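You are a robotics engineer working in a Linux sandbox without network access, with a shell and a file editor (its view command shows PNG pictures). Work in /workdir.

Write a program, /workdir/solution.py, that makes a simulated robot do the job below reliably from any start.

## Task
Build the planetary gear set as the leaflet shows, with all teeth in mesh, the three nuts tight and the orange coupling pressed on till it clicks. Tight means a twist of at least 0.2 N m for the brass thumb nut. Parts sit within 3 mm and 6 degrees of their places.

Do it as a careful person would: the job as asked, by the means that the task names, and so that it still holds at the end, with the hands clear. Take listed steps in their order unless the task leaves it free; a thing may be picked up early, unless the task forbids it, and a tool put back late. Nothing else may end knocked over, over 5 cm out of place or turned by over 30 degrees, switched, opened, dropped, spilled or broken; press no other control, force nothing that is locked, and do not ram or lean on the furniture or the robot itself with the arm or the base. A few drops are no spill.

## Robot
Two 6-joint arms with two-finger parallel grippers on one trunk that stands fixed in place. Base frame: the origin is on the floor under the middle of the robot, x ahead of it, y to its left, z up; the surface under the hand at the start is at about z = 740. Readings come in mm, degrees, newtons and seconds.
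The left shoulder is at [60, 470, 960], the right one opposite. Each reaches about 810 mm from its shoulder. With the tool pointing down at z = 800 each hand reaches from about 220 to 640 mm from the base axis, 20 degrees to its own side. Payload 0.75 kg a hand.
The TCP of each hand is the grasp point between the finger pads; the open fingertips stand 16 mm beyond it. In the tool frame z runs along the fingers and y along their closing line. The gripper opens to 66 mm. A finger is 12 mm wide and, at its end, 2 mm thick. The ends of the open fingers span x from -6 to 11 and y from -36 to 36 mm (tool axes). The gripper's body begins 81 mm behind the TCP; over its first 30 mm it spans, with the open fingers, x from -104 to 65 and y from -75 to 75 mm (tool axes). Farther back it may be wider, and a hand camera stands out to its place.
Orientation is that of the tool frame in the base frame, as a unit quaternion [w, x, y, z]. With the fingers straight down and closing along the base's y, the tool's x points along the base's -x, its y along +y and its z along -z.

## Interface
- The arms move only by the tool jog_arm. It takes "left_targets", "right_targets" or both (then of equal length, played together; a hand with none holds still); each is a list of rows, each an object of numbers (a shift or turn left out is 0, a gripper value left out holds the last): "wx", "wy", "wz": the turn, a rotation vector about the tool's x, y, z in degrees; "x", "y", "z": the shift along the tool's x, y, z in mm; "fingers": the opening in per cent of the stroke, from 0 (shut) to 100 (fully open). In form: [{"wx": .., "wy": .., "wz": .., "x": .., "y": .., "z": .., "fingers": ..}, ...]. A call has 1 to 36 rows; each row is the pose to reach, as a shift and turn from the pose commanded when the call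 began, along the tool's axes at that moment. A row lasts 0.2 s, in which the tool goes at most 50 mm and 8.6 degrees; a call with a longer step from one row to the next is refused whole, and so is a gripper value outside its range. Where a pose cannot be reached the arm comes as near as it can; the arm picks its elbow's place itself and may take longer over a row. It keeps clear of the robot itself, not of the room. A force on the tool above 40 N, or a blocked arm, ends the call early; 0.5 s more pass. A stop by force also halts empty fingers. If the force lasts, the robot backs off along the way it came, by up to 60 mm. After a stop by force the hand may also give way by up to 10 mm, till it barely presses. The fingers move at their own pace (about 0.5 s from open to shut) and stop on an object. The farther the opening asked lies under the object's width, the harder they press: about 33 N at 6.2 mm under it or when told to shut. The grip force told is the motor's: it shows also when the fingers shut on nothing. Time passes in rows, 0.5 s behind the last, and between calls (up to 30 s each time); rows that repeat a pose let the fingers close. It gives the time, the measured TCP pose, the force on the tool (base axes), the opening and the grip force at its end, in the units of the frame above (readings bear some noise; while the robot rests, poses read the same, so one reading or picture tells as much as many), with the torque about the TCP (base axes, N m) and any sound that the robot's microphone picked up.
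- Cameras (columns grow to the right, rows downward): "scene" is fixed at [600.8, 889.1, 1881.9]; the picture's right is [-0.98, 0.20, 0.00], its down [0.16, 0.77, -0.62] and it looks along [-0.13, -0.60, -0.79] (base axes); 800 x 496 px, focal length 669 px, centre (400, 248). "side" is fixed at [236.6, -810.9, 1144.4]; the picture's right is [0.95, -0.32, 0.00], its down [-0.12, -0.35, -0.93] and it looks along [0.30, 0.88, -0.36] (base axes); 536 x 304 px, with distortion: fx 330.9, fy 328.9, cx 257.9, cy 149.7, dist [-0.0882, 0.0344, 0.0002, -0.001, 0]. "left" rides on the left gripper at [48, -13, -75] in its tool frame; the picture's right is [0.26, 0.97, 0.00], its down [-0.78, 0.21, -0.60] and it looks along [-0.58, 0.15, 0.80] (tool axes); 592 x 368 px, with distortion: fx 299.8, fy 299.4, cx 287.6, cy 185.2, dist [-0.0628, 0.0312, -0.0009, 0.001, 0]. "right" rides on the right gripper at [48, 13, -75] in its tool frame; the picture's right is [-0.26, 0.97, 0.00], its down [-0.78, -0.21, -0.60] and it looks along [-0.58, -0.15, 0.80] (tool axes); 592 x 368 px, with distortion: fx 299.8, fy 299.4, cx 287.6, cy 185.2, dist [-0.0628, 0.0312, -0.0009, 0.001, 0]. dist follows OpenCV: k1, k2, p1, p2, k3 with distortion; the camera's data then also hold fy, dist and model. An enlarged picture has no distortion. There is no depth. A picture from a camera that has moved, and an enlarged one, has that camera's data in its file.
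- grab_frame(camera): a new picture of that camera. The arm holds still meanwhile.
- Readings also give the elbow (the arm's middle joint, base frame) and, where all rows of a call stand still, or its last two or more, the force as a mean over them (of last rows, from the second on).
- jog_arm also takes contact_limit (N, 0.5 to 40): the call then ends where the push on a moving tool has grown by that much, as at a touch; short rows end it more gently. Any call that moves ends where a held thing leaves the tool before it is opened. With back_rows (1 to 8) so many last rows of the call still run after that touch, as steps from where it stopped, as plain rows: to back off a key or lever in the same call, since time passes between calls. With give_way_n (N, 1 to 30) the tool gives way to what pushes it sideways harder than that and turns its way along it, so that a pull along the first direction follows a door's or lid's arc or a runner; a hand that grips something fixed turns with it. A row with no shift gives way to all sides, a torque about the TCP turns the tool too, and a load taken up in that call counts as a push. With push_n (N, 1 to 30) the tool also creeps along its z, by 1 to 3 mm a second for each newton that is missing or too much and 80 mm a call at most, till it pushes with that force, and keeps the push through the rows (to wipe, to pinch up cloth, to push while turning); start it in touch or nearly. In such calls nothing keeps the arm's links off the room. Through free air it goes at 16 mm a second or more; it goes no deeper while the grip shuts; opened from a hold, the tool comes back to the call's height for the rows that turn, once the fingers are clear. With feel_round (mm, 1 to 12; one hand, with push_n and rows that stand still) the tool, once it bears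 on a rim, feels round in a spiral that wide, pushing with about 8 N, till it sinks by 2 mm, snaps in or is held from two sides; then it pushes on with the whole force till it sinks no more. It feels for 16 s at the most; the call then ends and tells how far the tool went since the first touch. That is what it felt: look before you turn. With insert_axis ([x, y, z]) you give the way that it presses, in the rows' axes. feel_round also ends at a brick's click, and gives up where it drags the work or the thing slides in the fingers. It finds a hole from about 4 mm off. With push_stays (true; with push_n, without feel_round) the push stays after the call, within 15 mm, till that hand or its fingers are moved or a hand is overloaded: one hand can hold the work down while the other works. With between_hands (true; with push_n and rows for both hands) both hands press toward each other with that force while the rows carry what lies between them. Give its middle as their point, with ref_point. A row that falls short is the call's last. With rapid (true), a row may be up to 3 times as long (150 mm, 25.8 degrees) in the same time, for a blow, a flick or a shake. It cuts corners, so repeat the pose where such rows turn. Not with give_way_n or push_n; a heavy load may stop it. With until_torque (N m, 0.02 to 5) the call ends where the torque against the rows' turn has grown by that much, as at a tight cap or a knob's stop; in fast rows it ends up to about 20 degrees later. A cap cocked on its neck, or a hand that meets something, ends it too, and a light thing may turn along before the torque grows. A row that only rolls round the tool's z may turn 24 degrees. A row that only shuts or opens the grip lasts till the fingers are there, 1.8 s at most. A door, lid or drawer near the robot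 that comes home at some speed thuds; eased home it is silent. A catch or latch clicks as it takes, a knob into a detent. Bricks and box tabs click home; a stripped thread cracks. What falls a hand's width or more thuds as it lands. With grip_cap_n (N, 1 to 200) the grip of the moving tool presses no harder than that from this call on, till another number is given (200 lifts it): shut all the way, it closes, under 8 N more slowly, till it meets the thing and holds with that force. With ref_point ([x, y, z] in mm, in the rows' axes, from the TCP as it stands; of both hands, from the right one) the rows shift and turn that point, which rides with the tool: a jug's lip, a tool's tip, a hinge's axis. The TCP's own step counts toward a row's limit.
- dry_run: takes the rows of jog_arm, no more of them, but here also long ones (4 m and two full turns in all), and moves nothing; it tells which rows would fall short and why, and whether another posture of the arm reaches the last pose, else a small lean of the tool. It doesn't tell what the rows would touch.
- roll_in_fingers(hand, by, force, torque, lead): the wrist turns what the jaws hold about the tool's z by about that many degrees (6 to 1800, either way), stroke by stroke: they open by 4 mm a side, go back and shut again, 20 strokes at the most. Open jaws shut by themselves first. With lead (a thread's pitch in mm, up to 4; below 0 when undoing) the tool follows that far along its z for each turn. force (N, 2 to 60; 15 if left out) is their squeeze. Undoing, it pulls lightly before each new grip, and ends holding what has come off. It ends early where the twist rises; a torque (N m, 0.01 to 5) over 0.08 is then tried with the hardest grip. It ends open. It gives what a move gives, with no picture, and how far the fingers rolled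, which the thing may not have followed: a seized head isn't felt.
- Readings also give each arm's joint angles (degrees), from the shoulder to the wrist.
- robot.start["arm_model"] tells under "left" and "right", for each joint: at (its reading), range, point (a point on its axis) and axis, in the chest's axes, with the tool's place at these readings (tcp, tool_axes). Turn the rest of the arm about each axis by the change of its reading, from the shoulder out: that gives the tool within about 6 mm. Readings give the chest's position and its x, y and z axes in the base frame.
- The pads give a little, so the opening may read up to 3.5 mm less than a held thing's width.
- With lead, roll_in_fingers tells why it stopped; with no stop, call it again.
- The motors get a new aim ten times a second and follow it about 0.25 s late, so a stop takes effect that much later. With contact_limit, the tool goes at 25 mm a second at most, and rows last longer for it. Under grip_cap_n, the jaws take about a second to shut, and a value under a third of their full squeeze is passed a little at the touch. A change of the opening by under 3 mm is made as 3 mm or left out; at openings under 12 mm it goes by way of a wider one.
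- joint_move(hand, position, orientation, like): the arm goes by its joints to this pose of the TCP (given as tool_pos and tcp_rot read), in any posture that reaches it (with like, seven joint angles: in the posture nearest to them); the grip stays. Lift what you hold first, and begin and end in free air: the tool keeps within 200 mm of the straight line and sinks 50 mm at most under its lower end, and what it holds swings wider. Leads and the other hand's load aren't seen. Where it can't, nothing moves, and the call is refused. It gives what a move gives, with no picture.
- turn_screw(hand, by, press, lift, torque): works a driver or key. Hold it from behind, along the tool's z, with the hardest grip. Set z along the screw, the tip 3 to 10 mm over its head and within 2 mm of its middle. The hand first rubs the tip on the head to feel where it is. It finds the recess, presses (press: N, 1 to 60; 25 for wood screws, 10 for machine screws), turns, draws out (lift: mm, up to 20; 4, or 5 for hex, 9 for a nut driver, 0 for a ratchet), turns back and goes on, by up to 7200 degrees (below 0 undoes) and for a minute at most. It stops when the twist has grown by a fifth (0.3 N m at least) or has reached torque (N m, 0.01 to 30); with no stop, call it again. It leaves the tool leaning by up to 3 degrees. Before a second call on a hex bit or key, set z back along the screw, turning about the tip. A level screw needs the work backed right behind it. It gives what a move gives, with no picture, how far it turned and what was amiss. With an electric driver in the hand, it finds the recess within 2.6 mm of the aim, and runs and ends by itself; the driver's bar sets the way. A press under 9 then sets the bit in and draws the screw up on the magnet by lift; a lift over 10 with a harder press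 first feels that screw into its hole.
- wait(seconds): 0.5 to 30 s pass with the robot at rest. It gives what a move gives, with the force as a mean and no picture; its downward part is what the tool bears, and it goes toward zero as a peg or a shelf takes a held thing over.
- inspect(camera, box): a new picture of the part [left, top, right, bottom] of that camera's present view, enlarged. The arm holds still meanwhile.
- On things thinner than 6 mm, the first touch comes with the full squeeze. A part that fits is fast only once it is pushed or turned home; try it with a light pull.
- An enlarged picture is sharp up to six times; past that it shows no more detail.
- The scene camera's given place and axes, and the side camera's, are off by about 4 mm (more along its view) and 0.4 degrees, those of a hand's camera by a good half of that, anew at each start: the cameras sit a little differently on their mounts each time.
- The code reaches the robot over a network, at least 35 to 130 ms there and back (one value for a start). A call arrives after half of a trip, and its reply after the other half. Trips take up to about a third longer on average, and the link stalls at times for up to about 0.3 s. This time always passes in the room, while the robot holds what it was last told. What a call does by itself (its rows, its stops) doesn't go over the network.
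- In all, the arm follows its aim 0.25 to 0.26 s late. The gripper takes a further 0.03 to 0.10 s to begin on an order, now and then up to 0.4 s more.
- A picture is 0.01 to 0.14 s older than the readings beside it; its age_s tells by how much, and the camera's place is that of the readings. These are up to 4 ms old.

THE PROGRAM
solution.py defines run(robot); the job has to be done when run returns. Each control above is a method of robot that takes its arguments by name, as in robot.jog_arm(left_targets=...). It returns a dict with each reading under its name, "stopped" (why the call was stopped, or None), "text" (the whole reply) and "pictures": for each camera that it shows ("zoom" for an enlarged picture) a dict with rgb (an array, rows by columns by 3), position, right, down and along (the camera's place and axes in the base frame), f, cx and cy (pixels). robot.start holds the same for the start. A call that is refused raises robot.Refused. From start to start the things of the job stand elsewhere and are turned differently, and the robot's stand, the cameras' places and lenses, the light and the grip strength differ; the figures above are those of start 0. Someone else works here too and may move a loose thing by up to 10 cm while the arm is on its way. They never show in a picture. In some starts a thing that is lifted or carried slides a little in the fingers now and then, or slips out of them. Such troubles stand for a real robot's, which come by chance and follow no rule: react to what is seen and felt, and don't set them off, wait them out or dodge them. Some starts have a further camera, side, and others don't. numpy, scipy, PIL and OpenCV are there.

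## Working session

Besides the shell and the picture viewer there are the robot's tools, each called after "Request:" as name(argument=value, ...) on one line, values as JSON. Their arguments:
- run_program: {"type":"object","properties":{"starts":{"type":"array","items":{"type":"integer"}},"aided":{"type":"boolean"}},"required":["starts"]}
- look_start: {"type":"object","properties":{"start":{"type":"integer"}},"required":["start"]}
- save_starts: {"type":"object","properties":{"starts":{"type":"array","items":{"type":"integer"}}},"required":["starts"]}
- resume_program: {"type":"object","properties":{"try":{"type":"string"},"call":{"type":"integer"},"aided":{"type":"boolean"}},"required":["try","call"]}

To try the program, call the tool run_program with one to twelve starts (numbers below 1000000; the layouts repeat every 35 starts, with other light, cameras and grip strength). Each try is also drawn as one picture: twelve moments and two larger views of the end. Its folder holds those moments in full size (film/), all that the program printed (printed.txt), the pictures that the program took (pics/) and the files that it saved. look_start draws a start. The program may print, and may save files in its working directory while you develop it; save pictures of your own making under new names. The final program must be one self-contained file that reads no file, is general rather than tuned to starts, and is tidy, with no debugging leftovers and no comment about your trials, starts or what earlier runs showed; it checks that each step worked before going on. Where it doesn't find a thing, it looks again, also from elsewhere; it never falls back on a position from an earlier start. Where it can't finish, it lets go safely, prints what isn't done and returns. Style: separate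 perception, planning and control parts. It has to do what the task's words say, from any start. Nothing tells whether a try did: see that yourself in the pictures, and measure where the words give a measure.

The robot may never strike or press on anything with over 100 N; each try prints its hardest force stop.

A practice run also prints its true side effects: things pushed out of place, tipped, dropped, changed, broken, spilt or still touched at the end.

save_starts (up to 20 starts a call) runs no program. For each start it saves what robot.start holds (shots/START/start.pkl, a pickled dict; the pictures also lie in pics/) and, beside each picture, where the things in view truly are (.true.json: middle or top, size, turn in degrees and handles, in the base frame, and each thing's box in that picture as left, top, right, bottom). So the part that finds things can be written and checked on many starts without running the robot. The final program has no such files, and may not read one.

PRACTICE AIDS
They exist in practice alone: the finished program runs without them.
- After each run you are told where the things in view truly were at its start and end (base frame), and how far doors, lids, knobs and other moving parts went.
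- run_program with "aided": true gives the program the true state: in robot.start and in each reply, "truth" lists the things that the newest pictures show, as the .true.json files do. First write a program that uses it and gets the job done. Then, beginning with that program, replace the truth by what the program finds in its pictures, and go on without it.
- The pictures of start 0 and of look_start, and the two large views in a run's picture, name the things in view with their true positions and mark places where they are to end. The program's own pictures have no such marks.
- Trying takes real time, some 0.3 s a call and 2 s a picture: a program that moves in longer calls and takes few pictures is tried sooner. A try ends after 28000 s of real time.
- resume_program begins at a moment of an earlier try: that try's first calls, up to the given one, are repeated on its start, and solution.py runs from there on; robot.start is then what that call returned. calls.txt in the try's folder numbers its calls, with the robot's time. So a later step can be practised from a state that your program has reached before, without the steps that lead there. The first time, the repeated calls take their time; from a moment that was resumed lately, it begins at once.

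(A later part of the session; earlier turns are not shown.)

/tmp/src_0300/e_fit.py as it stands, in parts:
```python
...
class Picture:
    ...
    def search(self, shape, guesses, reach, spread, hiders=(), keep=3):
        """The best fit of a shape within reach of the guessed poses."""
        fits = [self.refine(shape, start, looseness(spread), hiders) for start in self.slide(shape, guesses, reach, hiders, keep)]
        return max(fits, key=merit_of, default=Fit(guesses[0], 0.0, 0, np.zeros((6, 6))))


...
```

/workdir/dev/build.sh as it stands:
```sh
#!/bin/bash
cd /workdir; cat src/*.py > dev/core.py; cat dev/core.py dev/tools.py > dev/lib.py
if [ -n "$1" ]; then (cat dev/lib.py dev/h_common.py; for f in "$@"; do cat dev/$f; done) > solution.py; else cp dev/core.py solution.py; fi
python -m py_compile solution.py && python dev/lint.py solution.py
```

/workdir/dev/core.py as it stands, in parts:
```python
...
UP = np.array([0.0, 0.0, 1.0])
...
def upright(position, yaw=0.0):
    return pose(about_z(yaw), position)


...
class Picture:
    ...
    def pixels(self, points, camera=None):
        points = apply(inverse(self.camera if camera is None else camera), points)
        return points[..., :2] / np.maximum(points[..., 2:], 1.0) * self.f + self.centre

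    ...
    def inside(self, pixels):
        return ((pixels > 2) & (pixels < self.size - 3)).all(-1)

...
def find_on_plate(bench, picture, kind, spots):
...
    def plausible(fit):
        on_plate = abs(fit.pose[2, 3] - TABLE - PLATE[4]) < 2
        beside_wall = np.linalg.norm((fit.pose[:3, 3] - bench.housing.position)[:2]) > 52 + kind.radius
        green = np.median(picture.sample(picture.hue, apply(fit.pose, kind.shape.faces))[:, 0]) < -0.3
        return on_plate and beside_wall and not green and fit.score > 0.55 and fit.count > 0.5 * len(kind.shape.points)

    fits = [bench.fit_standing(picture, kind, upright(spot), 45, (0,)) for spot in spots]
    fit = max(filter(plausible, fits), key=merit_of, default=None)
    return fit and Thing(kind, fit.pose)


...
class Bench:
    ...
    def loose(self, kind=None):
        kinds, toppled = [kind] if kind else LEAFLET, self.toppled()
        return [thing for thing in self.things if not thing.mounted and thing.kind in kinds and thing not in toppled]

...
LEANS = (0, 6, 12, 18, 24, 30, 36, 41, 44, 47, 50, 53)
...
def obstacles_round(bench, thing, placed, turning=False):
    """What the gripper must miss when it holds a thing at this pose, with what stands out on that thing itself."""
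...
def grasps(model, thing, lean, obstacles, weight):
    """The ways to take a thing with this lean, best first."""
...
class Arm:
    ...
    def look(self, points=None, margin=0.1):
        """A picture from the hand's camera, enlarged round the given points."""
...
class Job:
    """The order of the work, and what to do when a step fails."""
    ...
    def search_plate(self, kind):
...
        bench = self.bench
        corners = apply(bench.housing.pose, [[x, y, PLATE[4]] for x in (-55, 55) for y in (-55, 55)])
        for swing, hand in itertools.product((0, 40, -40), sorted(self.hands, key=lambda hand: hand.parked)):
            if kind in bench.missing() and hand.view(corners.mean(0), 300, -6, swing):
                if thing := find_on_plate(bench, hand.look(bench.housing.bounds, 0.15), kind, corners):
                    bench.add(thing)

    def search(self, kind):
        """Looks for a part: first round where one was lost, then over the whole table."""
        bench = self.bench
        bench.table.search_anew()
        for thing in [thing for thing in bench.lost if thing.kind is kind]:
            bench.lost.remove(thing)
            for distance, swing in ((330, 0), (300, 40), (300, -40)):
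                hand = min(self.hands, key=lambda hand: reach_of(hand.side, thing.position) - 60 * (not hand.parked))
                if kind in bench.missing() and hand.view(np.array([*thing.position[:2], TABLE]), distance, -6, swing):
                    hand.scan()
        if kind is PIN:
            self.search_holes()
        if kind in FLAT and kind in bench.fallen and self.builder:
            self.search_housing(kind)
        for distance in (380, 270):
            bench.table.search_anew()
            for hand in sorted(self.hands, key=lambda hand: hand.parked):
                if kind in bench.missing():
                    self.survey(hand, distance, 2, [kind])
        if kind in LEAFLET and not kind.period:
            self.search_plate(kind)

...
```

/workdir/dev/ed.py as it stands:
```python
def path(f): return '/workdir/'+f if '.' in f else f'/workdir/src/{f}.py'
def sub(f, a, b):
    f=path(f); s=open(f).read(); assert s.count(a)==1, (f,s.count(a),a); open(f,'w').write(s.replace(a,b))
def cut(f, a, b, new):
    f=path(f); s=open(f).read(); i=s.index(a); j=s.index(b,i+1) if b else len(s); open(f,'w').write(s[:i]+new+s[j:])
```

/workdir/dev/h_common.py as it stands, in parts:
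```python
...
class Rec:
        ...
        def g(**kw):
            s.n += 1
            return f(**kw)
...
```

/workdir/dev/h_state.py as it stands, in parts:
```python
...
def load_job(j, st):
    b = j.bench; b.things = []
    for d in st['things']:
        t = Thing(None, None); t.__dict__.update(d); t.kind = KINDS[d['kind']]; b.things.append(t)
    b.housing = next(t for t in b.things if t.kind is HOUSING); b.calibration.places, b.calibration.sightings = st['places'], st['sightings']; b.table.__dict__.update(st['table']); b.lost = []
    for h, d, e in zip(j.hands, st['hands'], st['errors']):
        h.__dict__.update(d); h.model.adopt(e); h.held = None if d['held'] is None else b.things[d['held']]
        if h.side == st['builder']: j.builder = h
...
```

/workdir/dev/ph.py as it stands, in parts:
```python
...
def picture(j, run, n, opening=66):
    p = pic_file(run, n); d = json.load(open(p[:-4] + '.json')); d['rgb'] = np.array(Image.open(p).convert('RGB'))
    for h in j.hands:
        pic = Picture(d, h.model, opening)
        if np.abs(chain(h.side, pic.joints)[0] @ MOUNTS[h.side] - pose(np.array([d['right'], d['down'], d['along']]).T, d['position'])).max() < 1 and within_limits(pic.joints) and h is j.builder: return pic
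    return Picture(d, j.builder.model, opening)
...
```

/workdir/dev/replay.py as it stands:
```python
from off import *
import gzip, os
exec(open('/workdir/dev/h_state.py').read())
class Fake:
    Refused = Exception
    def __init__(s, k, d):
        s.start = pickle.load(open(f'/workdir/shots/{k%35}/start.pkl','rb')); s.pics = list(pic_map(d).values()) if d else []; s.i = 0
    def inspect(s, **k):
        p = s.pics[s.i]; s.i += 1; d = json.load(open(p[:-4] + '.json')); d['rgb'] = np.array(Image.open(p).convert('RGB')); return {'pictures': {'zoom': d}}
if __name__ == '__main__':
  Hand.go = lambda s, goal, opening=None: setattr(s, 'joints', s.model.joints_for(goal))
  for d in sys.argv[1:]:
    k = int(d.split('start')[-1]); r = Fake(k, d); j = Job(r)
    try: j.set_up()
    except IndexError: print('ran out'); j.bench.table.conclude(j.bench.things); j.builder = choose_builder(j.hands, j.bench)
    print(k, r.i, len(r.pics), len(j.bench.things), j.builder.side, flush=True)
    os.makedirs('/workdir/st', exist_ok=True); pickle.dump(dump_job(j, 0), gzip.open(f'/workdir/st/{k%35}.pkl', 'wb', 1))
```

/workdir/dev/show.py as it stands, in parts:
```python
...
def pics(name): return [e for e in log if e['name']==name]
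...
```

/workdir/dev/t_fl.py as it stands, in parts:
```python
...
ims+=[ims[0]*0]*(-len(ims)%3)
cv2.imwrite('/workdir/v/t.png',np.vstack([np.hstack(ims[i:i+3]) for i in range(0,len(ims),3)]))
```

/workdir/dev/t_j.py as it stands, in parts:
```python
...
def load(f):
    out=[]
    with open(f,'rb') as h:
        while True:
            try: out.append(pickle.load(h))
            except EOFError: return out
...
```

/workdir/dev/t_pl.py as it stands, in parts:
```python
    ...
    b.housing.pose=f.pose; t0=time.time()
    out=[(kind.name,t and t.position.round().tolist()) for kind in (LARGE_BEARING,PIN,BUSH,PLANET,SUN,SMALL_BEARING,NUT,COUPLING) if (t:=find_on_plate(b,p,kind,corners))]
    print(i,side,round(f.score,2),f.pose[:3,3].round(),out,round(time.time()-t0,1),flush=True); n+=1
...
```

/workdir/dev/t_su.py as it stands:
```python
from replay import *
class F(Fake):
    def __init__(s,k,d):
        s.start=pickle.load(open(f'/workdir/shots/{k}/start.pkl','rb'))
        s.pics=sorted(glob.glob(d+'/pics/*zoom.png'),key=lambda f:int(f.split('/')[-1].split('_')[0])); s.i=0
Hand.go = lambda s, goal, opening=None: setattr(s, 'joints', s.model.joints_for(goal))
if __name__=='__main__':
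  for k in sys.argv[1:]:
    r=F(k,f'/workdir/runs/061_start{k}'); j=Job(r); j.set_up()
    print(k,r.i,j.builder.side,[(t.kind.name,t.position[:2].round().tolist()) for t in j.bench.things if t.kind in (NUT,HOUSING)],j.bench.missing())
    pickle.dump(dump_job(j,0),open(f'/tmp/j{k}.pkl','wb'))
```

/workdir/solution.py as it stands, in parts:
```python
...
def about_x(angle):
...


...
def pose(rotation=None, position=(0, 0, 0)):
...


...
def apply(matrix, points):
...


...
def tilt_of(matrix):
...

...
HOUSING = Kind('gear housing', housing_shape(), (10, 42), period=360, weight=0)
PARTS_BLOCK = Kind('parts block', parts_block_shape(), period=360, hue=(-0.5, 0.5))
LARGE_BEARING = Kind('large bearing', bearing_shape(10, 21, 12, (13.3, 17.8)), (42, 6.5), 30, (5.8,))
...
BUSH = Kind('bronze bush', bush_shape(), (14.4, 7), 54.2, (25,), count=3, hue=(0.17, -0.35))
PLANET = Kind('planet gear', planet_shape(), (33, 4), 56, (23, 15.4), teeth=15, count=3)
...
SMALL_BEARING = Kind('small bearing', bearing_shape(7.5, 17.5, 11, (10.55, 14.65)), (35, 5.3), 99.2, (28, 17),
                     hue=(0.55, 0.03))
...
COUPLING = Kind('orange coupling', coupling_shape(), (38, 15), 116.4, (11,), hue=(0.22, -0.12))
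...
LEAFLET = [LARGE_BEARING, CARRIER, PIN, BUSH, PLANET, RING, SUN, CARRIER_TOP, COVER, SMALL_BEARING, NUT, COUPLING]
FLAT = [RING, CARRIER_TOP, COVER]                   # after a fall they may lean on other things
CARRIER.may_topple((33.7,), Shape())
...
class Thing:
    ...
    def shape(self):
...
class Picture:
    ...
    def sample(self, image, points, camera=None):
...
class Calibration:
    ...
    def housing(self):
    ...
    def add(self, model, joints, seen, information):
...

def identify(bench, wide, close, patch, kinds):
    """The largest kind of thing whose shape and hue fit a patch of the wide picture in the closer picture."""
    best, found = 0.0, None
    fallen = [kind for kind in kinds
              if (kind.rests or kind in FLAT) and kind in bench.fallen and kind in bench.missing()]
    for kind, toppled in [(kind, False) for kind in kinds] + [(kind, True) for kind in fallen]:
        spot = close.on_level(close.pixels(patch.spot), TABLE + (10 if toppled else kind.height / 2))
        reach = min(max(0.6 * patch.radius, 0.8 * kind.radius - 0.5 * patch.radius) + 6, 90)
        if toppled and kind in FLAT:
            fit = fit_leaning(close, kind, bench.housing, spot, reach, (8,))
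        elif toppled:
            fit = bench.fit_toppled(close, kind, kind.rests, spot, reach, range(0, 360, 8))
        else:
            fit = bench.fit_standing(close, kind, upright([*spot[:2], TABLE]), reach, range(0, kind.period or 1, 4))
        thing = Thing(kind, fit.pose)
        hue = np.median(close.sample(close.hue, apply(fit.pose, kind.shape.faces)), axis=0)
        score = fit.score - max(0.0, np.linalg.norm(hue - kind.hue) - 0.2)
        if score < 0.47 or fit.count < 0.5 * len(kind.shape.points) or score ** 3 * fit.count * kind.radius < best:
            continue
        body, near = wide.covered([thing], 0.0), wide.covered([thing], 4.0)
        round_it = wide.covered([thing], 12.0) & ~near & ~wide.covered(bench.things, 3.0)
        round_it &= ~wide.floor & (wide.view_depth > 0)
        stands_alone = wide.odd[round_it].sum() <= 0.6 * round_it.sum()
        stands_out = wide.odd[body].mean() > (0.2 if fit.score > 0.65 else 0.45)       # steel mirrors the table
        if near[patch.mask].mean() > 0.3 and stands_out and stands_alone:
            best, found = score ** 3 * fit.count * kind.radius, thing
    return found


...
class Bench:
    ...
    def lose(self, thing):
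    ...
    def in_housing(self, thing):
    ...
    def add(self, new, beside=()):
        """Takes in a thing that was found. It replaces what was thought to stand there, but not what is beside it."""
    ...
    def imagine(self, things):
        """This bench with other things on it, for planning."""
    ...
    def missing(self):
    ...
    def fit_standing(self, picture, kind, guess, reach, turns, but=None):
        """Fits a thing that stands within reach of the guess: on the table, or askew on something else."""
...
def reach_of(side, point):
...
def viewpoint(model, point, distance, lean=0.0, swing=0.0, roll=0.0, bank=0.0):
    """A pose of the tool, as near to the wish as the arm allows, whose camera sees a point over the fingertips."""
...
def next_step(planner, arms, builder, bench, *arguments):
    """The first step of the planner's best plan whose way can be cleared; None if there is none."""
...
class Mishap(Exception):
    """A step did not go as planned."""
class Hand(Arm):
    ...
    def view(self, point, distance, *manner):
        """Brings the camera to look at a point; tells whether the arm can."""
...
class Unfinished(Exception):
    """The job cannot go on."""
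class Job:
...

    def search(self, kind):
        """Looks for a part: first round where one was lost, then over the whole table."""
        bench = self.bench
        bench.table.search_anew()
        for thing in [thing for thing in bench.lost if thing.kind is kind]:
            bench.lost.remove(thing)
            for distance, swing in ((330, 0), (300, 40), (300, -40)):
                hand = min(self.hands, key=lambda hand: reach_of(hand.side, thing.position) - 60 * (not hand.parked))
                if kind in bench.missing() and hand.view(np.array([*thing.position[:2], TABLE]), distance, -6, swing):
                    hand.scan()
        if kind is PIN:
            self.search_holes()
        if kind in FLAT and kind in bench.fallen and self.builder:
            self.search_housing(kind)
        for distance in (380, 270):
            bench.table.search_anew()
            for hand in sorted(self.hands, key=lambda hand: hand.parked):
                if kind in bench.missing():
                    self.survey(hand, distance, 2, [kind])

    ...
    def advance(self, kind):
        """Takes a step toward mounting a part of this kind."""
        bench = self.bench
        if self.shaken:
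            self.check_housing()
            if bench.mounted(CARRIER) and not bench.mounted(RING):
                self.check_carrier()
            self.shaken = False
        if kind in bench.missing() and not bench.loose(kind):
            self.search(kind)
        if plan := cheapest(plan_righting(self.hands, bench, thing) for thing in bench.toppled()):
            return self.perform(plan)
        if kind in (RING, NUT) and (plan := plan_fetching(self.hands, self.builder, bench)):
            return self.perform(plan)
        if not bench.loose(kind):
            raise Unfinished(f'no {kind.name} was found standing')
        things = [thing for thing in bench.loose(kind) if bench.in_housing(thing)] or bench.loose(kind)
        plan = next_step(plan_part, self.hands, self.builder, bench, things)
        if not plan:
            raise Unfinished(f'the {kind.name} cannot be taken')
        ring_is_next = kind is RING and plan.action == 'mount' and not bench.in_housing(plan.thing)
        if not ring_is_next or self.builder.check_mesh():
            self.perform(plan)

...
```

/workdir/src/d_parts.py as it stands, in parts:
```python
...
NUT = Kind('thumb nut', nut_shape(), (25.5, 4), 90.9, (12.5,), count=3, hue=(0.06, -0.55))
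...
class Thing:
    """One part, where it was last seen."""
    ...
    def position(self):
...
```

```bash
cd /workdir/dev; export OMP_NUM_THREADS=1; cat > t_196.py <<'EOF'
from t_su import *
k=196
r=F(k,f'/workdir/runs/061_start{k}'); j=Job(r); load_job(j,pickle.load(open(f'/tmp/j{k}.pkl','rb'))); b=j.bench
nut=min(b.loose(NUT),key=lambda t:t.position[0]); ims=[]
print([(t.kind.name,t.position[:2].round().tolist()) for t in b.things if t.position[1]<0])
for i in range(61):
    d=json.load(open(r.pics[i][:-4]+'.json')); side='left' if d['position'][1]>0 else 'right'
    if side=='left': continue
    h=[h for h in j.hands if h.side==side][0]; r.i=i; p=h.look()
    px=p.pixels(nut.position+UP*12)
    if p.inside(px):
        im=p.rgb[:,:,::-1].copy(); cv2.circle(im,tuple(int(v) for v in px),6,(0,0,255),1); cv2.putText(im,'%d'%i,(4,20),0,0.6,(0,0,255),2); ims.append(cv2.resize(im,(592,368)))
print(len(ims)); ims=ims[:6]; ims+=[ims[0]*0]*(-len(ims)%3)
cv2.imwrite('/workdir/v/t.png',np.vstack([np.hstack(ims[i:i+3]) for i in range(0,len(ims),3)]))
h=j.hands[1]
for x in (200,206,212,220):
    t=Thing(NUT,upright([x,-185,740])); obs=obstacles_round(b,t,t.pose)
    print(x,[(h.side,lean,round(g[0].heading),round(g[0].cost,1)) for h in j.hands for lean in LEANS if (g:=grasps(h.model,t,lean,obs[obs[:,0]>400],NUT.weight))])
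EOF
python t_196.py; ls -d ../runs/*start{21,56,91,126}
```

```text
[('housing cover', [286.0, -139.0]), ('sun gear shaft', [256.0, -19.0]), ('thumb nut', [180.0, -191.0]), ('carrier top', [610.0, -265.0]), ('orange coupling', [496.0, -252.0]), ('small bearing', [591.0, -118.0]), ('ring gear', [471.0, -119.0])]
0
../runs/040_start56
../runs/041_start56
../runs/043_start56
../runs/050_start91
../runs/055_start126
Traceback (most recent call last):
  File "/workdir/dev/t_196.py", line 13, in <module>
    print(len(ims)); ims=ims[:6]; ims+=[ims[0]*0]*(-len(ims)%3)
                                        ~~~^^^
IndexError: list index out of range
ls: cannot access '../runs/*start21': No such file or directory
```

View /workdir/v/t.png

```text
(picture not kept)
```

```bash
cd /workdir/dev; export OMP_NUM_THREADS=1; cat > e.py <<'EOF'
from ed import *
sub('l_job', """        if not plan:
            raise Unfinished(f'the {kind.name} cannot be taken')
""", """        if not plan and bench.in_housing(things[0]):
            raise Unfinished(f'the {kind.name} cannot be taken')
        if not plan:                                # a place that was seen from afar can be off by centimetres
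            bench.lose(min(things, key=lambda thing: reach_of(self.builder.side, thing.position)))
            raise Mishap(f'the {kind.name} cannot be taken where it seems to stand')
""")
sub('l_job', "        if kind in LEAFLET and not kind.period:\n", "        if kind in SQUAT:\n")
sub('d_parts', "FLAT = [", "SQUAT = [LARGE_BEARING, BUSH, PLANET, SMALL_BEARING, NUT, COUPLING]     # after a fall they often stand upright\nFLAT = [")
cut('g_find', "        green = np.median(picture.sample", "    fits = [bench.fit_standing(picture, kind, upright(spot), 45", """        seen = fit.count > 0.5 * len(kind.shape.points)
        return on_plate and beside_wall and seen and likeness(picture, kind, fit) > 0.65

""")
sub('g_find', """        hue = np.median(close.sample(close.hue, apply(fit.pose, kind.shape.faces)), axis=0)
        score = fit.score - max(0.0, np.linalg.norm(hue - kind.hue) - 0.2)
""", """        score = likeness(close, kind, fit)
""")
sub('g_find', """def identify(""", """def likeness(picture, kind, fit):
    \"\"\"The score of a fit, less what the hue says against it.\"\"\"
    hue = np.median(picture.sample(picture.hue, apply(fit.pose, kind.shape.faces)), axis=0)
    return fit.score - max(0.0, np.linalg.norm(hue - kind.hue) - 0.2)


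def identify(""")
EOF
python e.py; ./build.sh; cp /tmp/solution_059.py ../solution.py
sed -i 's/out=\[(kind.name,t and t.position.round().tolist()) for kind in (LARGE_BEARING,PIN,BUSH,PLANET,SUN,SMALL_BEARING,NUT,COUPLING) if/print("     ",[(kind.name,[(f.pose[:2,3].round().tolist(),round(likeness(p,kind,f),2)) for c in corners if (f:=b.fit_standing(p,kind,upright(c),45,(0,))).score>0.5]) for kind in (LARGE_BEARING,BUSH,NUT)]); out=[(kind.name,t and t.position.round().tolist()) for kind in SQUAT if/' t_pl.py
(timeout 100 python t_pl.py > /tmp/a.txt 2>&1 &
cat > t_196.py <<'EOF'
from t_su import *
k=196
r=F(k,f'/workdir/runs/061_start{k}'); j=Job(r); load_job(j,pickle.load(open(f'/tmp/j{k}.pkl','rb'))); b=j.bench
R=[h for h in j.hands if h.side=='right'][0]; L=R.partner
for d,s in ((330, 0), (300, 40), (300, -40)):
    v=viewpoint(R.model,np.array([180,-191,740.]),d,-6,s); print(d,s,None if v is None else (v[:3,3].round(),round(tilt_of(v@pose(about_x(180))))))
b.things=[t for t in b.things if t.kind in (HOUSING,PARTS_BLOCK,COUPLING)]; b.housing.pose[:2,3]=(423,112)
for x in (196,200,203,206,212):
    t=Thing(NUT,upright([x,-185,740])); bb=b.imagine(b.things+[t]); obs=obstacles_round(bb,t,t.pose)
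    print(x,[(h.side,lean,round(g[0].heading),round(g[0].cost,1)) for h in j.hands for lean in LEANS if (g:=grasps(h.model,t,lean,obs,NUT.weight))])
    p=next_step(plan_part,j.hands,L,bb,[t]); print('  plan',p and (round(p.cost),p.action,p.arm.side,p.grasp.heading,p.grasp.lean,p.goal[:3,3].round()))
EOF
python t_196.py; wait); cat /tmp/a.txt
```

```text
330 0 None
300 40 (array([ 203., -225.,  950.]), 6)
300 -40 None
196 [('right', 12, 169, np.float64(5.0)), ('right', 18, 169, np.float64(6.2)), ('right', 24, 169, np.float64(7.3)), ('right', 30, 169, np.float64(8.3)), ('right', 36, 169, np.float64(9.3)), ('right', 41, 169, np.float64(10.1)), ('right', 44, 169, np.float64(10.5)), ('right', 47, 169, np.float64(11.0)), ('right', 50, 169, np.float64(11.4)), ('right', 53, 169, np.float64(12.1))]
  plan (8, 'carry', 'right', np.float64(169.48985104423977), 12, array([280.,  30., 740.]))
200 [('right', 12, 169, np.float64(5.0)), ('right', 18, 169, np.float64(6.2)), ('right', 24, 154, np.float64(6.9)), ('right', 30, 154, np.float64(8.0)), ('right', 36, 154, np.float64(9.1)), ('right', 41, 154, np.float64(9.9)), ('right', 44, 154, np.float64(10.4)), ('right', 47, 154, np.float64(10.9)), ('right', 50, 154, np.float64(11.4)), ('right', 53, 169, np.float64(12.1))]
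  plan (8, 'carry', 'right', np.float64(168.83843355798075), 12, array([280.,  30., 740.]))
203 [('right', 12, 168, np.float64(5.0)), ('right', 18, 168, np.float64(6.2)), ('right', 24, 153, np.float64(6.9)), ('right', 30, 153, np.float64(8.0)), ('right', 36, 153, np.float64(9.1)), ('right', 41, 153, np.float64(9.9)), ('right', 44, 153, np.float64(10.4)), ('right', 47, 153, np.float64(10.9)), ('right', 50, 153, np.float64(11.3)), ('right', 53, 168, np.float64(12.1))]
  plan (8, 'carry', 'right', np.float64(168.35459013856752), 12, array([280.,  30., 740.]))
206 [('right', 12, 168, np.float64(5.0)), ('right', 18, 153, np.float64(5.7)), ('right', 24, 153, np.float64(6.9)), ('right', 30, 153, np.float64(8.0)), ('right', 36, 138, np.float64(9.0)), ('right', 41, 153, np.float64(9.9)), ('right', 44, 153, np.float64(10.4)), ('right', 47, 153, np.float64(10.9)), ('right', 50, 153, np.float64(11.3)), ('right', 53, 168, np.float64(12.1))]
  plan (8, 'carry', 'right', np.float64(167.87481239955463), 12, array([280.,  30., 740.]))
212 [('right', 6, 167, np.float64(3.7)), ('right', 12, 167, np.float64(5.0)), ('right', 18, 152, np.float64(5.7)), ('right', 24, 152, np.float64(6.8)), ('right', 30, 137, np.float64(7.8)), ('right', 36, 137, np.float64(8.9)), ('right', 41, 152, np.float64(9.9)), ('right', 44, 152, np.float64(10.4)), ('right', 47, 152, np.float64(10.8)), ('right', 50, 152, np.float64(11.3)), ('right', 53, 152, np.float64(12.1))]
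  plan (7, 'carry', 'right', np.float64(166.92751306414704), 6, array([280.,  30., 740.]))
plan (np.float64(13.598160098781456), 'carry', 'left', Grasp(cost=np.float64(8.136759285157128), heading=np.float64(-30.06967189833733), lean=47, side=0), array([400.,   0., 740.]))
266
      [('large bearing', [([369.0, 194.0], 0.7)]), ('bronze bush', [([454.0, 154.0], np.float64(0.12))]), ('thumb nut', [([373.0, 195.0], np.float64(-0.11)), ([423.0, 176.0], np.float64(-0.14)), ([354.0, 70.0], np.float64(-0.09))])]
171 left 0.0 [450.  66. 752.] [('large bearing', [369.0, 194.0, 752.0])] 0.9
      [('large bearing', [([369.0, 193.0], 0.74)]), ('bronze bush', [([473.0, 76.0], np.float64(0.35))]), ('thumb nut', [([411.0, 189.0], np.float64(-0.04)), ([469.0, 76.0], np.float64(-0.07))])]
178 left 0.58 [469.  76. 752.] [('large bearing', [369.0, 193.0, 752.0])] 1.0
      [('large bearing', [([369.0, 194.0], 0.75), ([396.0, 180.0], np.float64(0.42)), ([446.0, 68.0], np.float64(0.33))]), ('bronze bush', [([326.0, 149.0], np.float64(0.09)), ([396.0, 183.0], np.float64(-0.03)), ([454.0, 59.0], np.float64(-0.03))]), ('thumb nut', [([369.0, 195.0], np.float64(-0.04)), ([396.0, 181.0], np.float64(-0.03)), ([449.0, 63.0], np.float64(-0.04))])]
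194 left 0.62 [449.  63. 752.] [('large bearing', [369.0, 194.0, 752.0])] 1.0
      [('large bearing', [([369.0, 194.0], 0.78), ([419.0, 63.0], np.float64(0.36))]), ('bronze bush', [([328.0, 151.0], np.float64(0.08)), ([403.0, 191.0], np.float64(0.13)), ([455.0, 60.0], np.float64(-0.02))]), ('thumb nut', [([370.0, 195.0], np.float64(0.02)), ([410.0, 175.0], np.float64(0.29)), ([340.0, 101.0], np.float64(-0.06))])]
197 left 0.46 [411. 108. 752.] [('large bearing', [369.0, 194.0, 752.0]), ('planet gear', [369.0, 196.0, 752.0])] 0.9
      [('large bearing', [([369.0, 194.0], 0.76)]), ('bronze bush', [([327.0, 145.0], np.float64(0.06)), ([441.0, 160.0], np.float64(0.15))]), ('thumb nut', [([370.0, 193.0], np.float64(-0.01)), ([429.0, 178.0], np.float64(-0.07)), ([468.0, 77.0], np.float64(-0.03))])]
205 left 0.61 [468.  77. 752.] [('large bearing', [369.0, 194.0, 752.0])] 0.7
      [('large bearing', [([369.0, 194.0], 0.8)]), ('bronze bush', [([370.0, 193.0], np.float64(0.11)), ([464.0, 97.0], np.float64(0.01))]), ('thumb nut', [([368.0, 192.0], np.float64(-0.06)), ([411.0, 188.0], np.float64(-0.11)), ([459.0, 77.0], np.float64(0.01))])]
206 left 0.65 [459.  77. 752.] [('large bearing', [369.0, 194.0, 752.0])] 0.8
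plan (np.float64(7.144004702164319), 'mount', 'left', Grasp(cost=np.float64(3.0612219351157943), heading=np.float64(-41.66804793278685), lean=12, side=0), array([398., 124., 770.]))
```

```bash
cd /workdir/dev; export OMP_NUM_THREADS=1; cat > e.py <<'EOF'
from ed import *
sub('g_find', "likeness(picture, kind, fit) > 0.65", "likeness(picture, kind, fit) > 0.58")
cut('l_job', "        for swing, hand in itertools.product((0, 40, -40)", "    def search(self, kind):", """        for swing in (0, 40, -40):
            if kind in bench.missing() and self.builder.view(corners.mean(0), 300, -6, swing):
                if thing := find_on_plate(bench, self.builder.look(bench.housing.bounds, 0.15), kind, corners):
                    bench.add(thing)

""")
sub('l_job', "        if kind in SQUAT:\n", "        if kind in SQUAT and self.builder:\n")
EOF
python e.py; ./build.sh; diff /tmp/solution_059.py ../solution.py; awk 'length>120' ../solution.py; grep -n "def slide" -A28 ../src/e_fit.py; awk '$2>425 && $2<520' ../runs/061_start174/calls.txt | awk 'NR%3==0' | tr '\n' ';'; head -3 ../runs/061_start174/calls.txt
```

```text
407a408
> PLATE = (-88, 80, -80, 80, 12)                      # the housing's base: its span in x and in y, and its height
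426c427
<     shape.solid(25.7, 30, 35.8, bore=21.6).slab(-88, 80, -80, 80, 12)
---
>     shape.solid(25.7, 30, 35.8, bore=21.6).slab(*PLATE)
567a569
> SQUAT = [LARGE_BEARING, BUSH, PLANET, SMALL_BEARING, NUT, COUPLING]     # after a fall they often stand upright
1016a1019,1024
> def likeness(picture, kind, fit):
>     """The score of a fit, less what the hue says against it."""
>     hue = np.median(picture.sample(picture.hue, apply(fit.pose, kind.shape.faces)), axis=0)
>     return fit.score - max(0.0, np.linalg.norm(hue - kind.hue) - 0.2)
> 
> 
1032,1033c1040
<         hue = np.median(close.sample(close.hue, apply(fit.pose, kind.shape.faces)), axis=0)
<         score = fit.score - max(0.0, np.linalg.norm(hue - kind.hue) - 0.2)
---
>         score = likeness(close, kind, fit)
1045a1053,1065
> def find_on_plate(bench, picture, kind, spots):
>     """A part of this kind that stands on the housing's base plate near one of the spots; None if there is none."""
>     def plausible(fit):
>         on_plate = abs(fit.pose[2, 3] - TABLE - PLATE[4]) < 2
>         beside_wall = np.linalg.norm((fit.pose[:3, 3] - bench.housing.position)[:2]) > 52 + kind.radius
>         seen = fit.count > 0.5 * len(kind.shape.points)
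>         return on_plate and beside_wall and seen and likeness(picture, kind, fit) > 0.58
> 
>     fits = [bench.fit_standing(picture, kind, upright(spot), 45, (0,)) for spot in spots]
>     fit = max(filter(plausible, fits), key=merit_of, default=None)
>     return fit and Thing(kind, fit.pose)
> 
> 
1171a1192,1196
>     def skimmed(self):
>         """This bench with no margin over the parts block, for a hand that has to lean far."""
>         return self.imagine([Thing(PARTS_BLOCK, shifted(thing.pose, -5 * UP)) if thing.kind is PARTS_BLOCK else thing
>                              for thing in self.things])
> 
1191a1217,1219
>         x, y, _ = apply(inverse(self.housing.pose), point)
>         if PLATE[0] < x < PLATE[1] and PLATE[2] < y < PLATE[3] and point[2] > TABLE + PLATE[4] / 2:
>             return TABLE + PLATE[4]
2629a2658,2666
>     def search_plate(self, kind):
>         """Looks whether a small part has come to stand on a corner of the housing's base plate."""
>         bench = self.bench
>         corners = apply(bench.housing.pose, [[x, y, PLATE[4]] for x in (-55, 55) for y in (-55, 55)])
>         for swing in (0, 40, -40):
>             if kind in bench.missing() and self.builder.view(corners.mean(0), 300, -6, swing):
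>                 if thing := find_on_plate(bench, self.builder.look(bench.housing.bounds, 0.15), kind, corners):
>                     bench.add(thing)
> 
2648a2686,2687
>         if kind in SQUAT and self.builder:
>             self.search_plate(kind)
2728,2729c2767,2769
<         plan = next_step(plan_part, self.hands, self.builder, bench, things)
<         if not plan:
---
>         plan = (next_step(plan_part, self.hands, self.builder, bench, things)
>                 or next_step(plan_part, self.hands, self.builder, bench.skimmed(), things))
>         if not plan and bench.in_housing(things[0]):
2730a2771,2773
>         if not plan:                                # a place that was seen from afar can be off by centimetres
>             bench.lose(min(things, key=lambda thing: reach_of(self.builder.side, thing.position)))
>             raise Mishap(f'the {kind.name} cannot be taken where it seems to stand')
162:    def slide(self, shape, guesses, reach, hiders=(), keep=3, grain=1.0):
163-        """Slides each guessed pose over its level, by up to reach; gives the poses that match the edges best."""
164-        scale = self.scale(guesses[0][:3, 3])
165-        shrink = int(np.clip(round(0.75 * grain * scale), 1, 8))
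166-        field, span, found = self.directions(shrink), int(reach * scale / shrink) + 1, []
167-        for guess in guesses:
168-            points, pixels, normals, seen = self.outline(shape, guess, hiders)
169-            if seen.sum() < 8:
170-                continue
171-            cells, normals = np.round((pixels[seen] + 0.5) / shrink - 0.5).astype(int), normals[seen]
172-            low, high = cells.min(0), cells.max(0) + 1
173-            template = np.zeros((high[1] - low[1], high[0] - low[0], 2), np.float32)
174-            doubled = np.stack([normals[:, 0] ** 2 - normals[:, 1] ** 2, 2 * normals[:, 0] * normals[:, 1]], 1)
175-            np.add.at(template, (cells[:, 1] - low[1], cells[:, 0] - low[0]), doubled)
176-            window = cv2.warpAffine(field, np.float32([[1, 0, span - low[0]], [0, 1, span - low[1]]]),
177-                                    tuple(int(v) for v in high - low + 2 * span), flags=cv2.INTER_NEAREST)
178-            scores = cv2.matchTemplate(window, template, cv2.TM_CCORR) / seen.sum()
179-            middle = apply(guess, points[seen].mean(0))
180-            for _ in range(keep):
181-                _, score, _, peak = cv2.minMaxLoc(scores)
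182-                cv2.circle(scores, peak, 3, -1.0, -1)
183-                target = self.on_level(self.pixels(middle) + (np.array(peak) - span) * shrink, middle[2])
184-                found.append((score, shifted(guess, target - middle)))
185-        return [match[1] for match in sorted(found, key=lambda match: -match[0])[:keep]]
186-
187-    def refine(self, shape, placed, loose, hiders=(), prior=None, reaches=(1.2, 0.8, 0.5, 0.3, 0.3)):
188-        """Draws a shape onto the picture's edges. It may leave its prior pose as the covariance loose allows."""
189-        prior, stiffness = placed if prior is None else prior, np.linalg.inv(loose)
190-        scale = self.scale(apply(placed, shape.points.mean(0)))
266 427.1 s inspect;269 431.7 s jog_arm;272 437.1 s jog_arm;275 440.8 s jog_arm;278 445.2 s jog_arm;281 450.4 s inspect;284 451.3 s inspect;287 456.1 s inspect;290 459.8 s jog_arm;293 461.2 s inspect;296 468.1 s jog_arm;299 471.7 s inspect;302 476.4 s inspect;305 482.4 s inspect;308 487.3 s inspect;311 491.4 s inspect;314 498.5 s inspect;317 502.7 s jog_arm;320 503.3 s inspect;323 506.3 s inspect;326 510.6 s inspect;329 514.8 s inspect;332 516.1 s inspect;335 517.0 s inspect;1 0.8 s joint_move
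2 4.2 s jog_arm
3 5.0 s joint_move
```

Request:
resume_program(try="061_start174", call=296)

```text
start 174: the program crashed; ended at 468 s after 0 calls; force stops 0; side effects: none; picture: runs/064_start174/film.png
truly, at the start (base frame, mm): gear housing middle [496.0, 108.0, 790.0], turned -87.0 degrees; large bearing middle [326.0, 203.0, 746.0], turned -127.0 degrees; planet carrier middle [561.0, 523.0, 762.0], turned 93.0 degrees; planet pin middle [465.0, 241.0, 756.0], turned -150.0 degrees; bronze bush middle [390.0, 368.0, 749.0], turned -120.0 degrees; planet gear middle [420.0, 302.0, 748.0], turned 83.0 degrees; planet pin middle [548.0, 384.0, 760.0], turned -54.0 degrees; bronze bush middle [325.0, 527.0, 749.0], turned 47.0 degrees; planet gear middle [335.0, 86.0, 748.0], turned -164.0 degrees; planet pin middle [607.0, 144.0, 756.0], turned 70.0 degrees; bronze bush middle [294.0, 365.0, 749.0], turned -152.0 degrees; planet gear middle [323.0, 437.0, 748.0], turned -90.0 degrees; ring gear middle [503.0, -191.0, 749.0], turned -168.0 degrees; sun gear shaft middle [367.0, 7.0, 775.0], turned -174.0 degrees; carrier top middle [394.0, -370.0, 745.0], turned -162.0 degrees; housing cover middle [320.0, -114.0, 756.0], turned -162.0 degrees
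truly, at the end (base frame, mm): gear housing middle [398.0, 128.0, 790.0], turned -93.0 degrees; large bearing middle [369.0, 195.0, 758.0], turned -120.0 degrees; planet carrier middle [561.0, 523.0, 762.0], turned 93.0 degrees; planet pin middle [465.0, 241.0, 756.0], turned -150.0 degrees; bronze bush middle [390.0, 368.0, 749.0], turned -120.0 degrees; planet gear middle [420.0, 302.0, 748.0], turned 83.0 degrees; planet pin middle [548.0, 384.0, 760.0], turned -54.0 degrees; bronze bush middle [325.0, 527.0, 749.0], turned 47.0 degrees; planet gear middle [461.0, 361.0, 748.0], turned -128.0 degrees; planet pin middle [607.0, 144.0, 756.0], turned 70.0 degrees; bronze bush middle [294.0, 365.0, 749.0], turned -152.0 degrees; planet gear middle [323.0, 437.0, 748.0], turned -90.0 degrees; ring gear middle [503.0, -191.0, 749.0], turned -168.0 degrees; sun gear shaft middle [411.0, 501.0, 775.0], turned -106.0 degrees; carrier top middle [394.0, -370.0, 745.0], turned -162.0 degrees; housing cover middle [320.0, -114.0, 756.0], turned -162.0 degrees
Traceback (most recent call last):
  File "solution.py", line 2838, in run
    job = Job(robot)
  File "solution.py", line 2563, in __init__
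    self.hands = [Builder(robot, model, self.bench) for model in models]
                  ~~~~~~~^^^^^^^^^^^^^^^^^^^^^^^^^^
  File "solution.py", line 2027, in __init__
    super().__init__(robot, model)
    ~~~~~~~~~~~~~~~~^^^^^^^^^^^^^^
  File "solution.py", line 1904, in __init__
    start = robot.start['pictures'][self.side]
            ~~~~~~~~~~~~~~~~~~~~~~~^^^^^^^^^^^
KeyError: 'left'
```

Request:
run_program(starts=[172,196])

```text
start 172: the program ran to its end; ended at 1671 s after 1031 calls; force stops 33, the hardest at 40 N; side effects: none; picture: runs/065_start172/film.png
truly, at the start (base frame, mm): gear housing middle [555.0, 8.0, 790.0], turned -90.0 degrees; large bearing middle [355.0, 365.0, 746.0], turned -65.0 degrees; planet carrier middle [705.0, 341.0, 762.0], turned 30.0 degrees; planet pin middle [528.0, 207.0, 756.0], turned -85.0 degrees; bronze bush middle [317.0, 104.0, 749.0], turned -151.0 degrees; planet gear middle [370.0, 16.0, 748.0], turned -36.0 degrees; planet pin middle [546.0, 389.0, 756.0], turned 90.0 degrees; bronze bush middle [344.0, 152.0, 749.0], turned -45.0 degrees; planet gear middle [514.0, 309.0, 748.0], turned 62.0 degrees; planet pin middle [393.0, 68.0, 756.0], turned -145.0 degrees; bronze bush middle [606.0, 440.0, 749.0], turned 113.0 degrees; planet gear middle [408.0, 113.0, 748.0], turned -26.0 degrees; ring gear middle [601.0, -210.0, 749.0], turned 87.0 degrees; sun gear shaft middle [441.0, 256.0, 775.0], turned 39.0 degrees; carrier top middle [745.0, -317.0, 745.0], turned -92.0 degrees; housing cover middle [426.0, -189.0, 756.0], turned -73.0 degrees
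truly, at the end (base frame, mm): gear housing middle [433.0, -141.0, 790.0], turned -94.0 degrees; large bearing middle [432.0, -145.0, 776.0], turned -125.0 degrees; planet carrier middle [438.0, -149.0, 793.0], turned -34.0 degrees; planet pin middle [457.0, -162.0, 802.0], turned -124.0 degrees; bronze bush middle [405.0, -157.0, 803.0], turned -172.0 degrees; planet gear middle [405.0, -158.0, 804.0], turned -43.0 degrees; bronze bush middle [435.0, -115.0, 803.0], turned -94.0 degrees; planet gear middle [457.0, -162.0, 804.0], turned -21.0 degrees; planet pin middle [405.0, -158.0, 802.0], turned -159.0 degrees; planet gear middle [435.0, -115.0, 804.0], turned -45.0 degrees; ring gear middle [441.0, -151.0, 803.0], turned 146.0 degrees; sun gear shaft middle [432.0, -145.0, 831.0], turned -1.0 degrees; carrier top middle [426.0, -148.0, 816.0], turned -154.0 degrees; housing cover middle [424.0, -149.0, 828.0], turned 26.0 degrees; small bearing middle [432.0, -145.0, 844.0], turned 102.0 degrees; brass thumb nut middle [437.0, -79.0, 838.0], turned -31.0 degrees
The gear set is built.

start 196: the program ran to its end; ended at 1355 s after 870 calls; force stops 0; side effects: none; picture: runs/065_start196/film.png
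truly, at the start (base frame, mm): gear housing middle [445.0, 100.0, 790.0], turned -95.0 degrees; large bearing middle [283.0, 121.0, 746.0], turned 42.0 degrees; planet carrier middle [324.0, 382.0, 762.0], turned 175.0 degrees; planet pin middle [380.0, 238.0, 756.0], turned 173.0 degrees; bronze bush middle [540.0, 220.0, 749.0], turned -174.0 degrees; planet gear middle [255.0, 211.0, 748.0], turned -102.0 degrees; planet pin middle [559.0, 160.0, 756.0], turned -178.0 degrees; bronze bush middle [578.0, 333.0, 749.0], turned -90.0 degrees; planet gear middle [406.0, 514.0, 748.0], turned 43.0 degrees; planet pin middle [606.0, 176.0, 756.0], turned 163.0 degrees; bronze bush middle [377.0, 273.0, 749.0], turned -178.0 degrees; planet gear middle [253.0, 299.0, 748.0], turned 121.0 degrees; ring gear middle [469.0, -107.0, 749.0], turned -85.0 degrees; sun gear shaft middle [275.0, -8.0, 775.0], turned -60.0 degrees; carrier top middle [611.0, -255.0, 745.0], turned 65.0 degrees; housing cover middle [310.0, -117.0, 756.0], turned -88.0 degrees
truly, at the end (base frame, mm): gear housing middle [423.0, 115.0, 790.0], turned -96.0 degrees; planet carrier middle [415.0, 108.0, 793.0], turned -156.0 degrees; planet pin middle [447.0, 94.0, 802.0], turned 163.0 degrees; bronze bush middle [425.0, 141.0, 803.0], turned 158.0 degrees; planet pin middle [426.0, 141.0, 802.0], turned -170.0 degrees; bronze bush middle [447.0, 93.0, 803.0], turned -119.0 degrees; planet gear middle [447.0, 93.0, 804.0], turned 0.0 degrees; planet pin middle [395.0, 99.0, 802.0], turned 130.0 degrees; bronze bush middle [395.0, 99.0, 803.0], turned 152.0 degrees; ring gear middle [413.0, 107.0, 803.0], turned 24.0 degrees; sun gear shaft middle [423.0, 111.0, 831.0], turned -24.0 degrees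; carrier top middle [423.0, 119.0, 816.0], turned 84.0 degrees; housing cover middle [413.0, 107.0, 828.0], turned 24.0 degrees; small bearing middle [422.0, 111.0, 844.0], turned -83.0 degrees; brass thumb nut middle [475.0, 72.0, 838.0], turned -92.0 degrees; brass thumb nut middle [429.0, 177.0, 838.0], turned -117.0 degrees
Trying again: the planet pin is not where it was.
Trying again: the planet pin is not where it was.
Trying again: the sun gear shaft is not where it was.
Trying again: the thumb nut cannot be taken where it seems to stand.
The gear set is built.
```

```bash
cd /workdir; cp solution.py /tmp/solution_065.py; for d in runs/064_start174 runs/065_start172 runs/065_start196 runs/061_start175 runs/061_start176 runs/061_start177; do echo $d $(stat -c '%y' $d/film.png | cut -c12-19) first $(stat -c '%y' $d/pics/* | sort | head -1 | cut -c12-19) last $(stat -c '%y' $d/pics/* | sort | tail -1| cut -c12-19); done; uptime; ps aux --sort=-%cpu | head -4 | cut -c1-150
```

```text
runs/064_start174 00:00:00 first last
runs/065_start172 00:00:00 first 00:00:00 last 00:00:00
runs/065_start196 00:00:00 first 00:00:00 last 00:00:00
runs/061_start175 00:00:00 first 00:00:00 last 00:00:00
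runs/061_start176 00:00:00 first 00:00:00 last 00:00:00
runs/061_start177 00:00:00 first 00:00:00 last 00:00:00
 21:53:45 up 22:49,  0 users,  load average: 0.21, 0.11, 0.04
USER       PID %CPU %MEM    VSZ   RSS TTY      STAT START   TIME COMMAND
root      5613  0.8  0.0      0     0 ?        I    03:07   9:24 [kdamond.0]
root         1  0.7  0.3  69124 16012 ?        S<Ll Dec24  10:37 /process_api --firecracker-init --addr 0.0.0.0:2024 --max-ws-buffer-size 32768 --blocstat: cannot statx 'runs/064_start174/pics/*': No such file or directory
stat: cannot statx 'runs/064_start174/pics/*': No such file or directory
```

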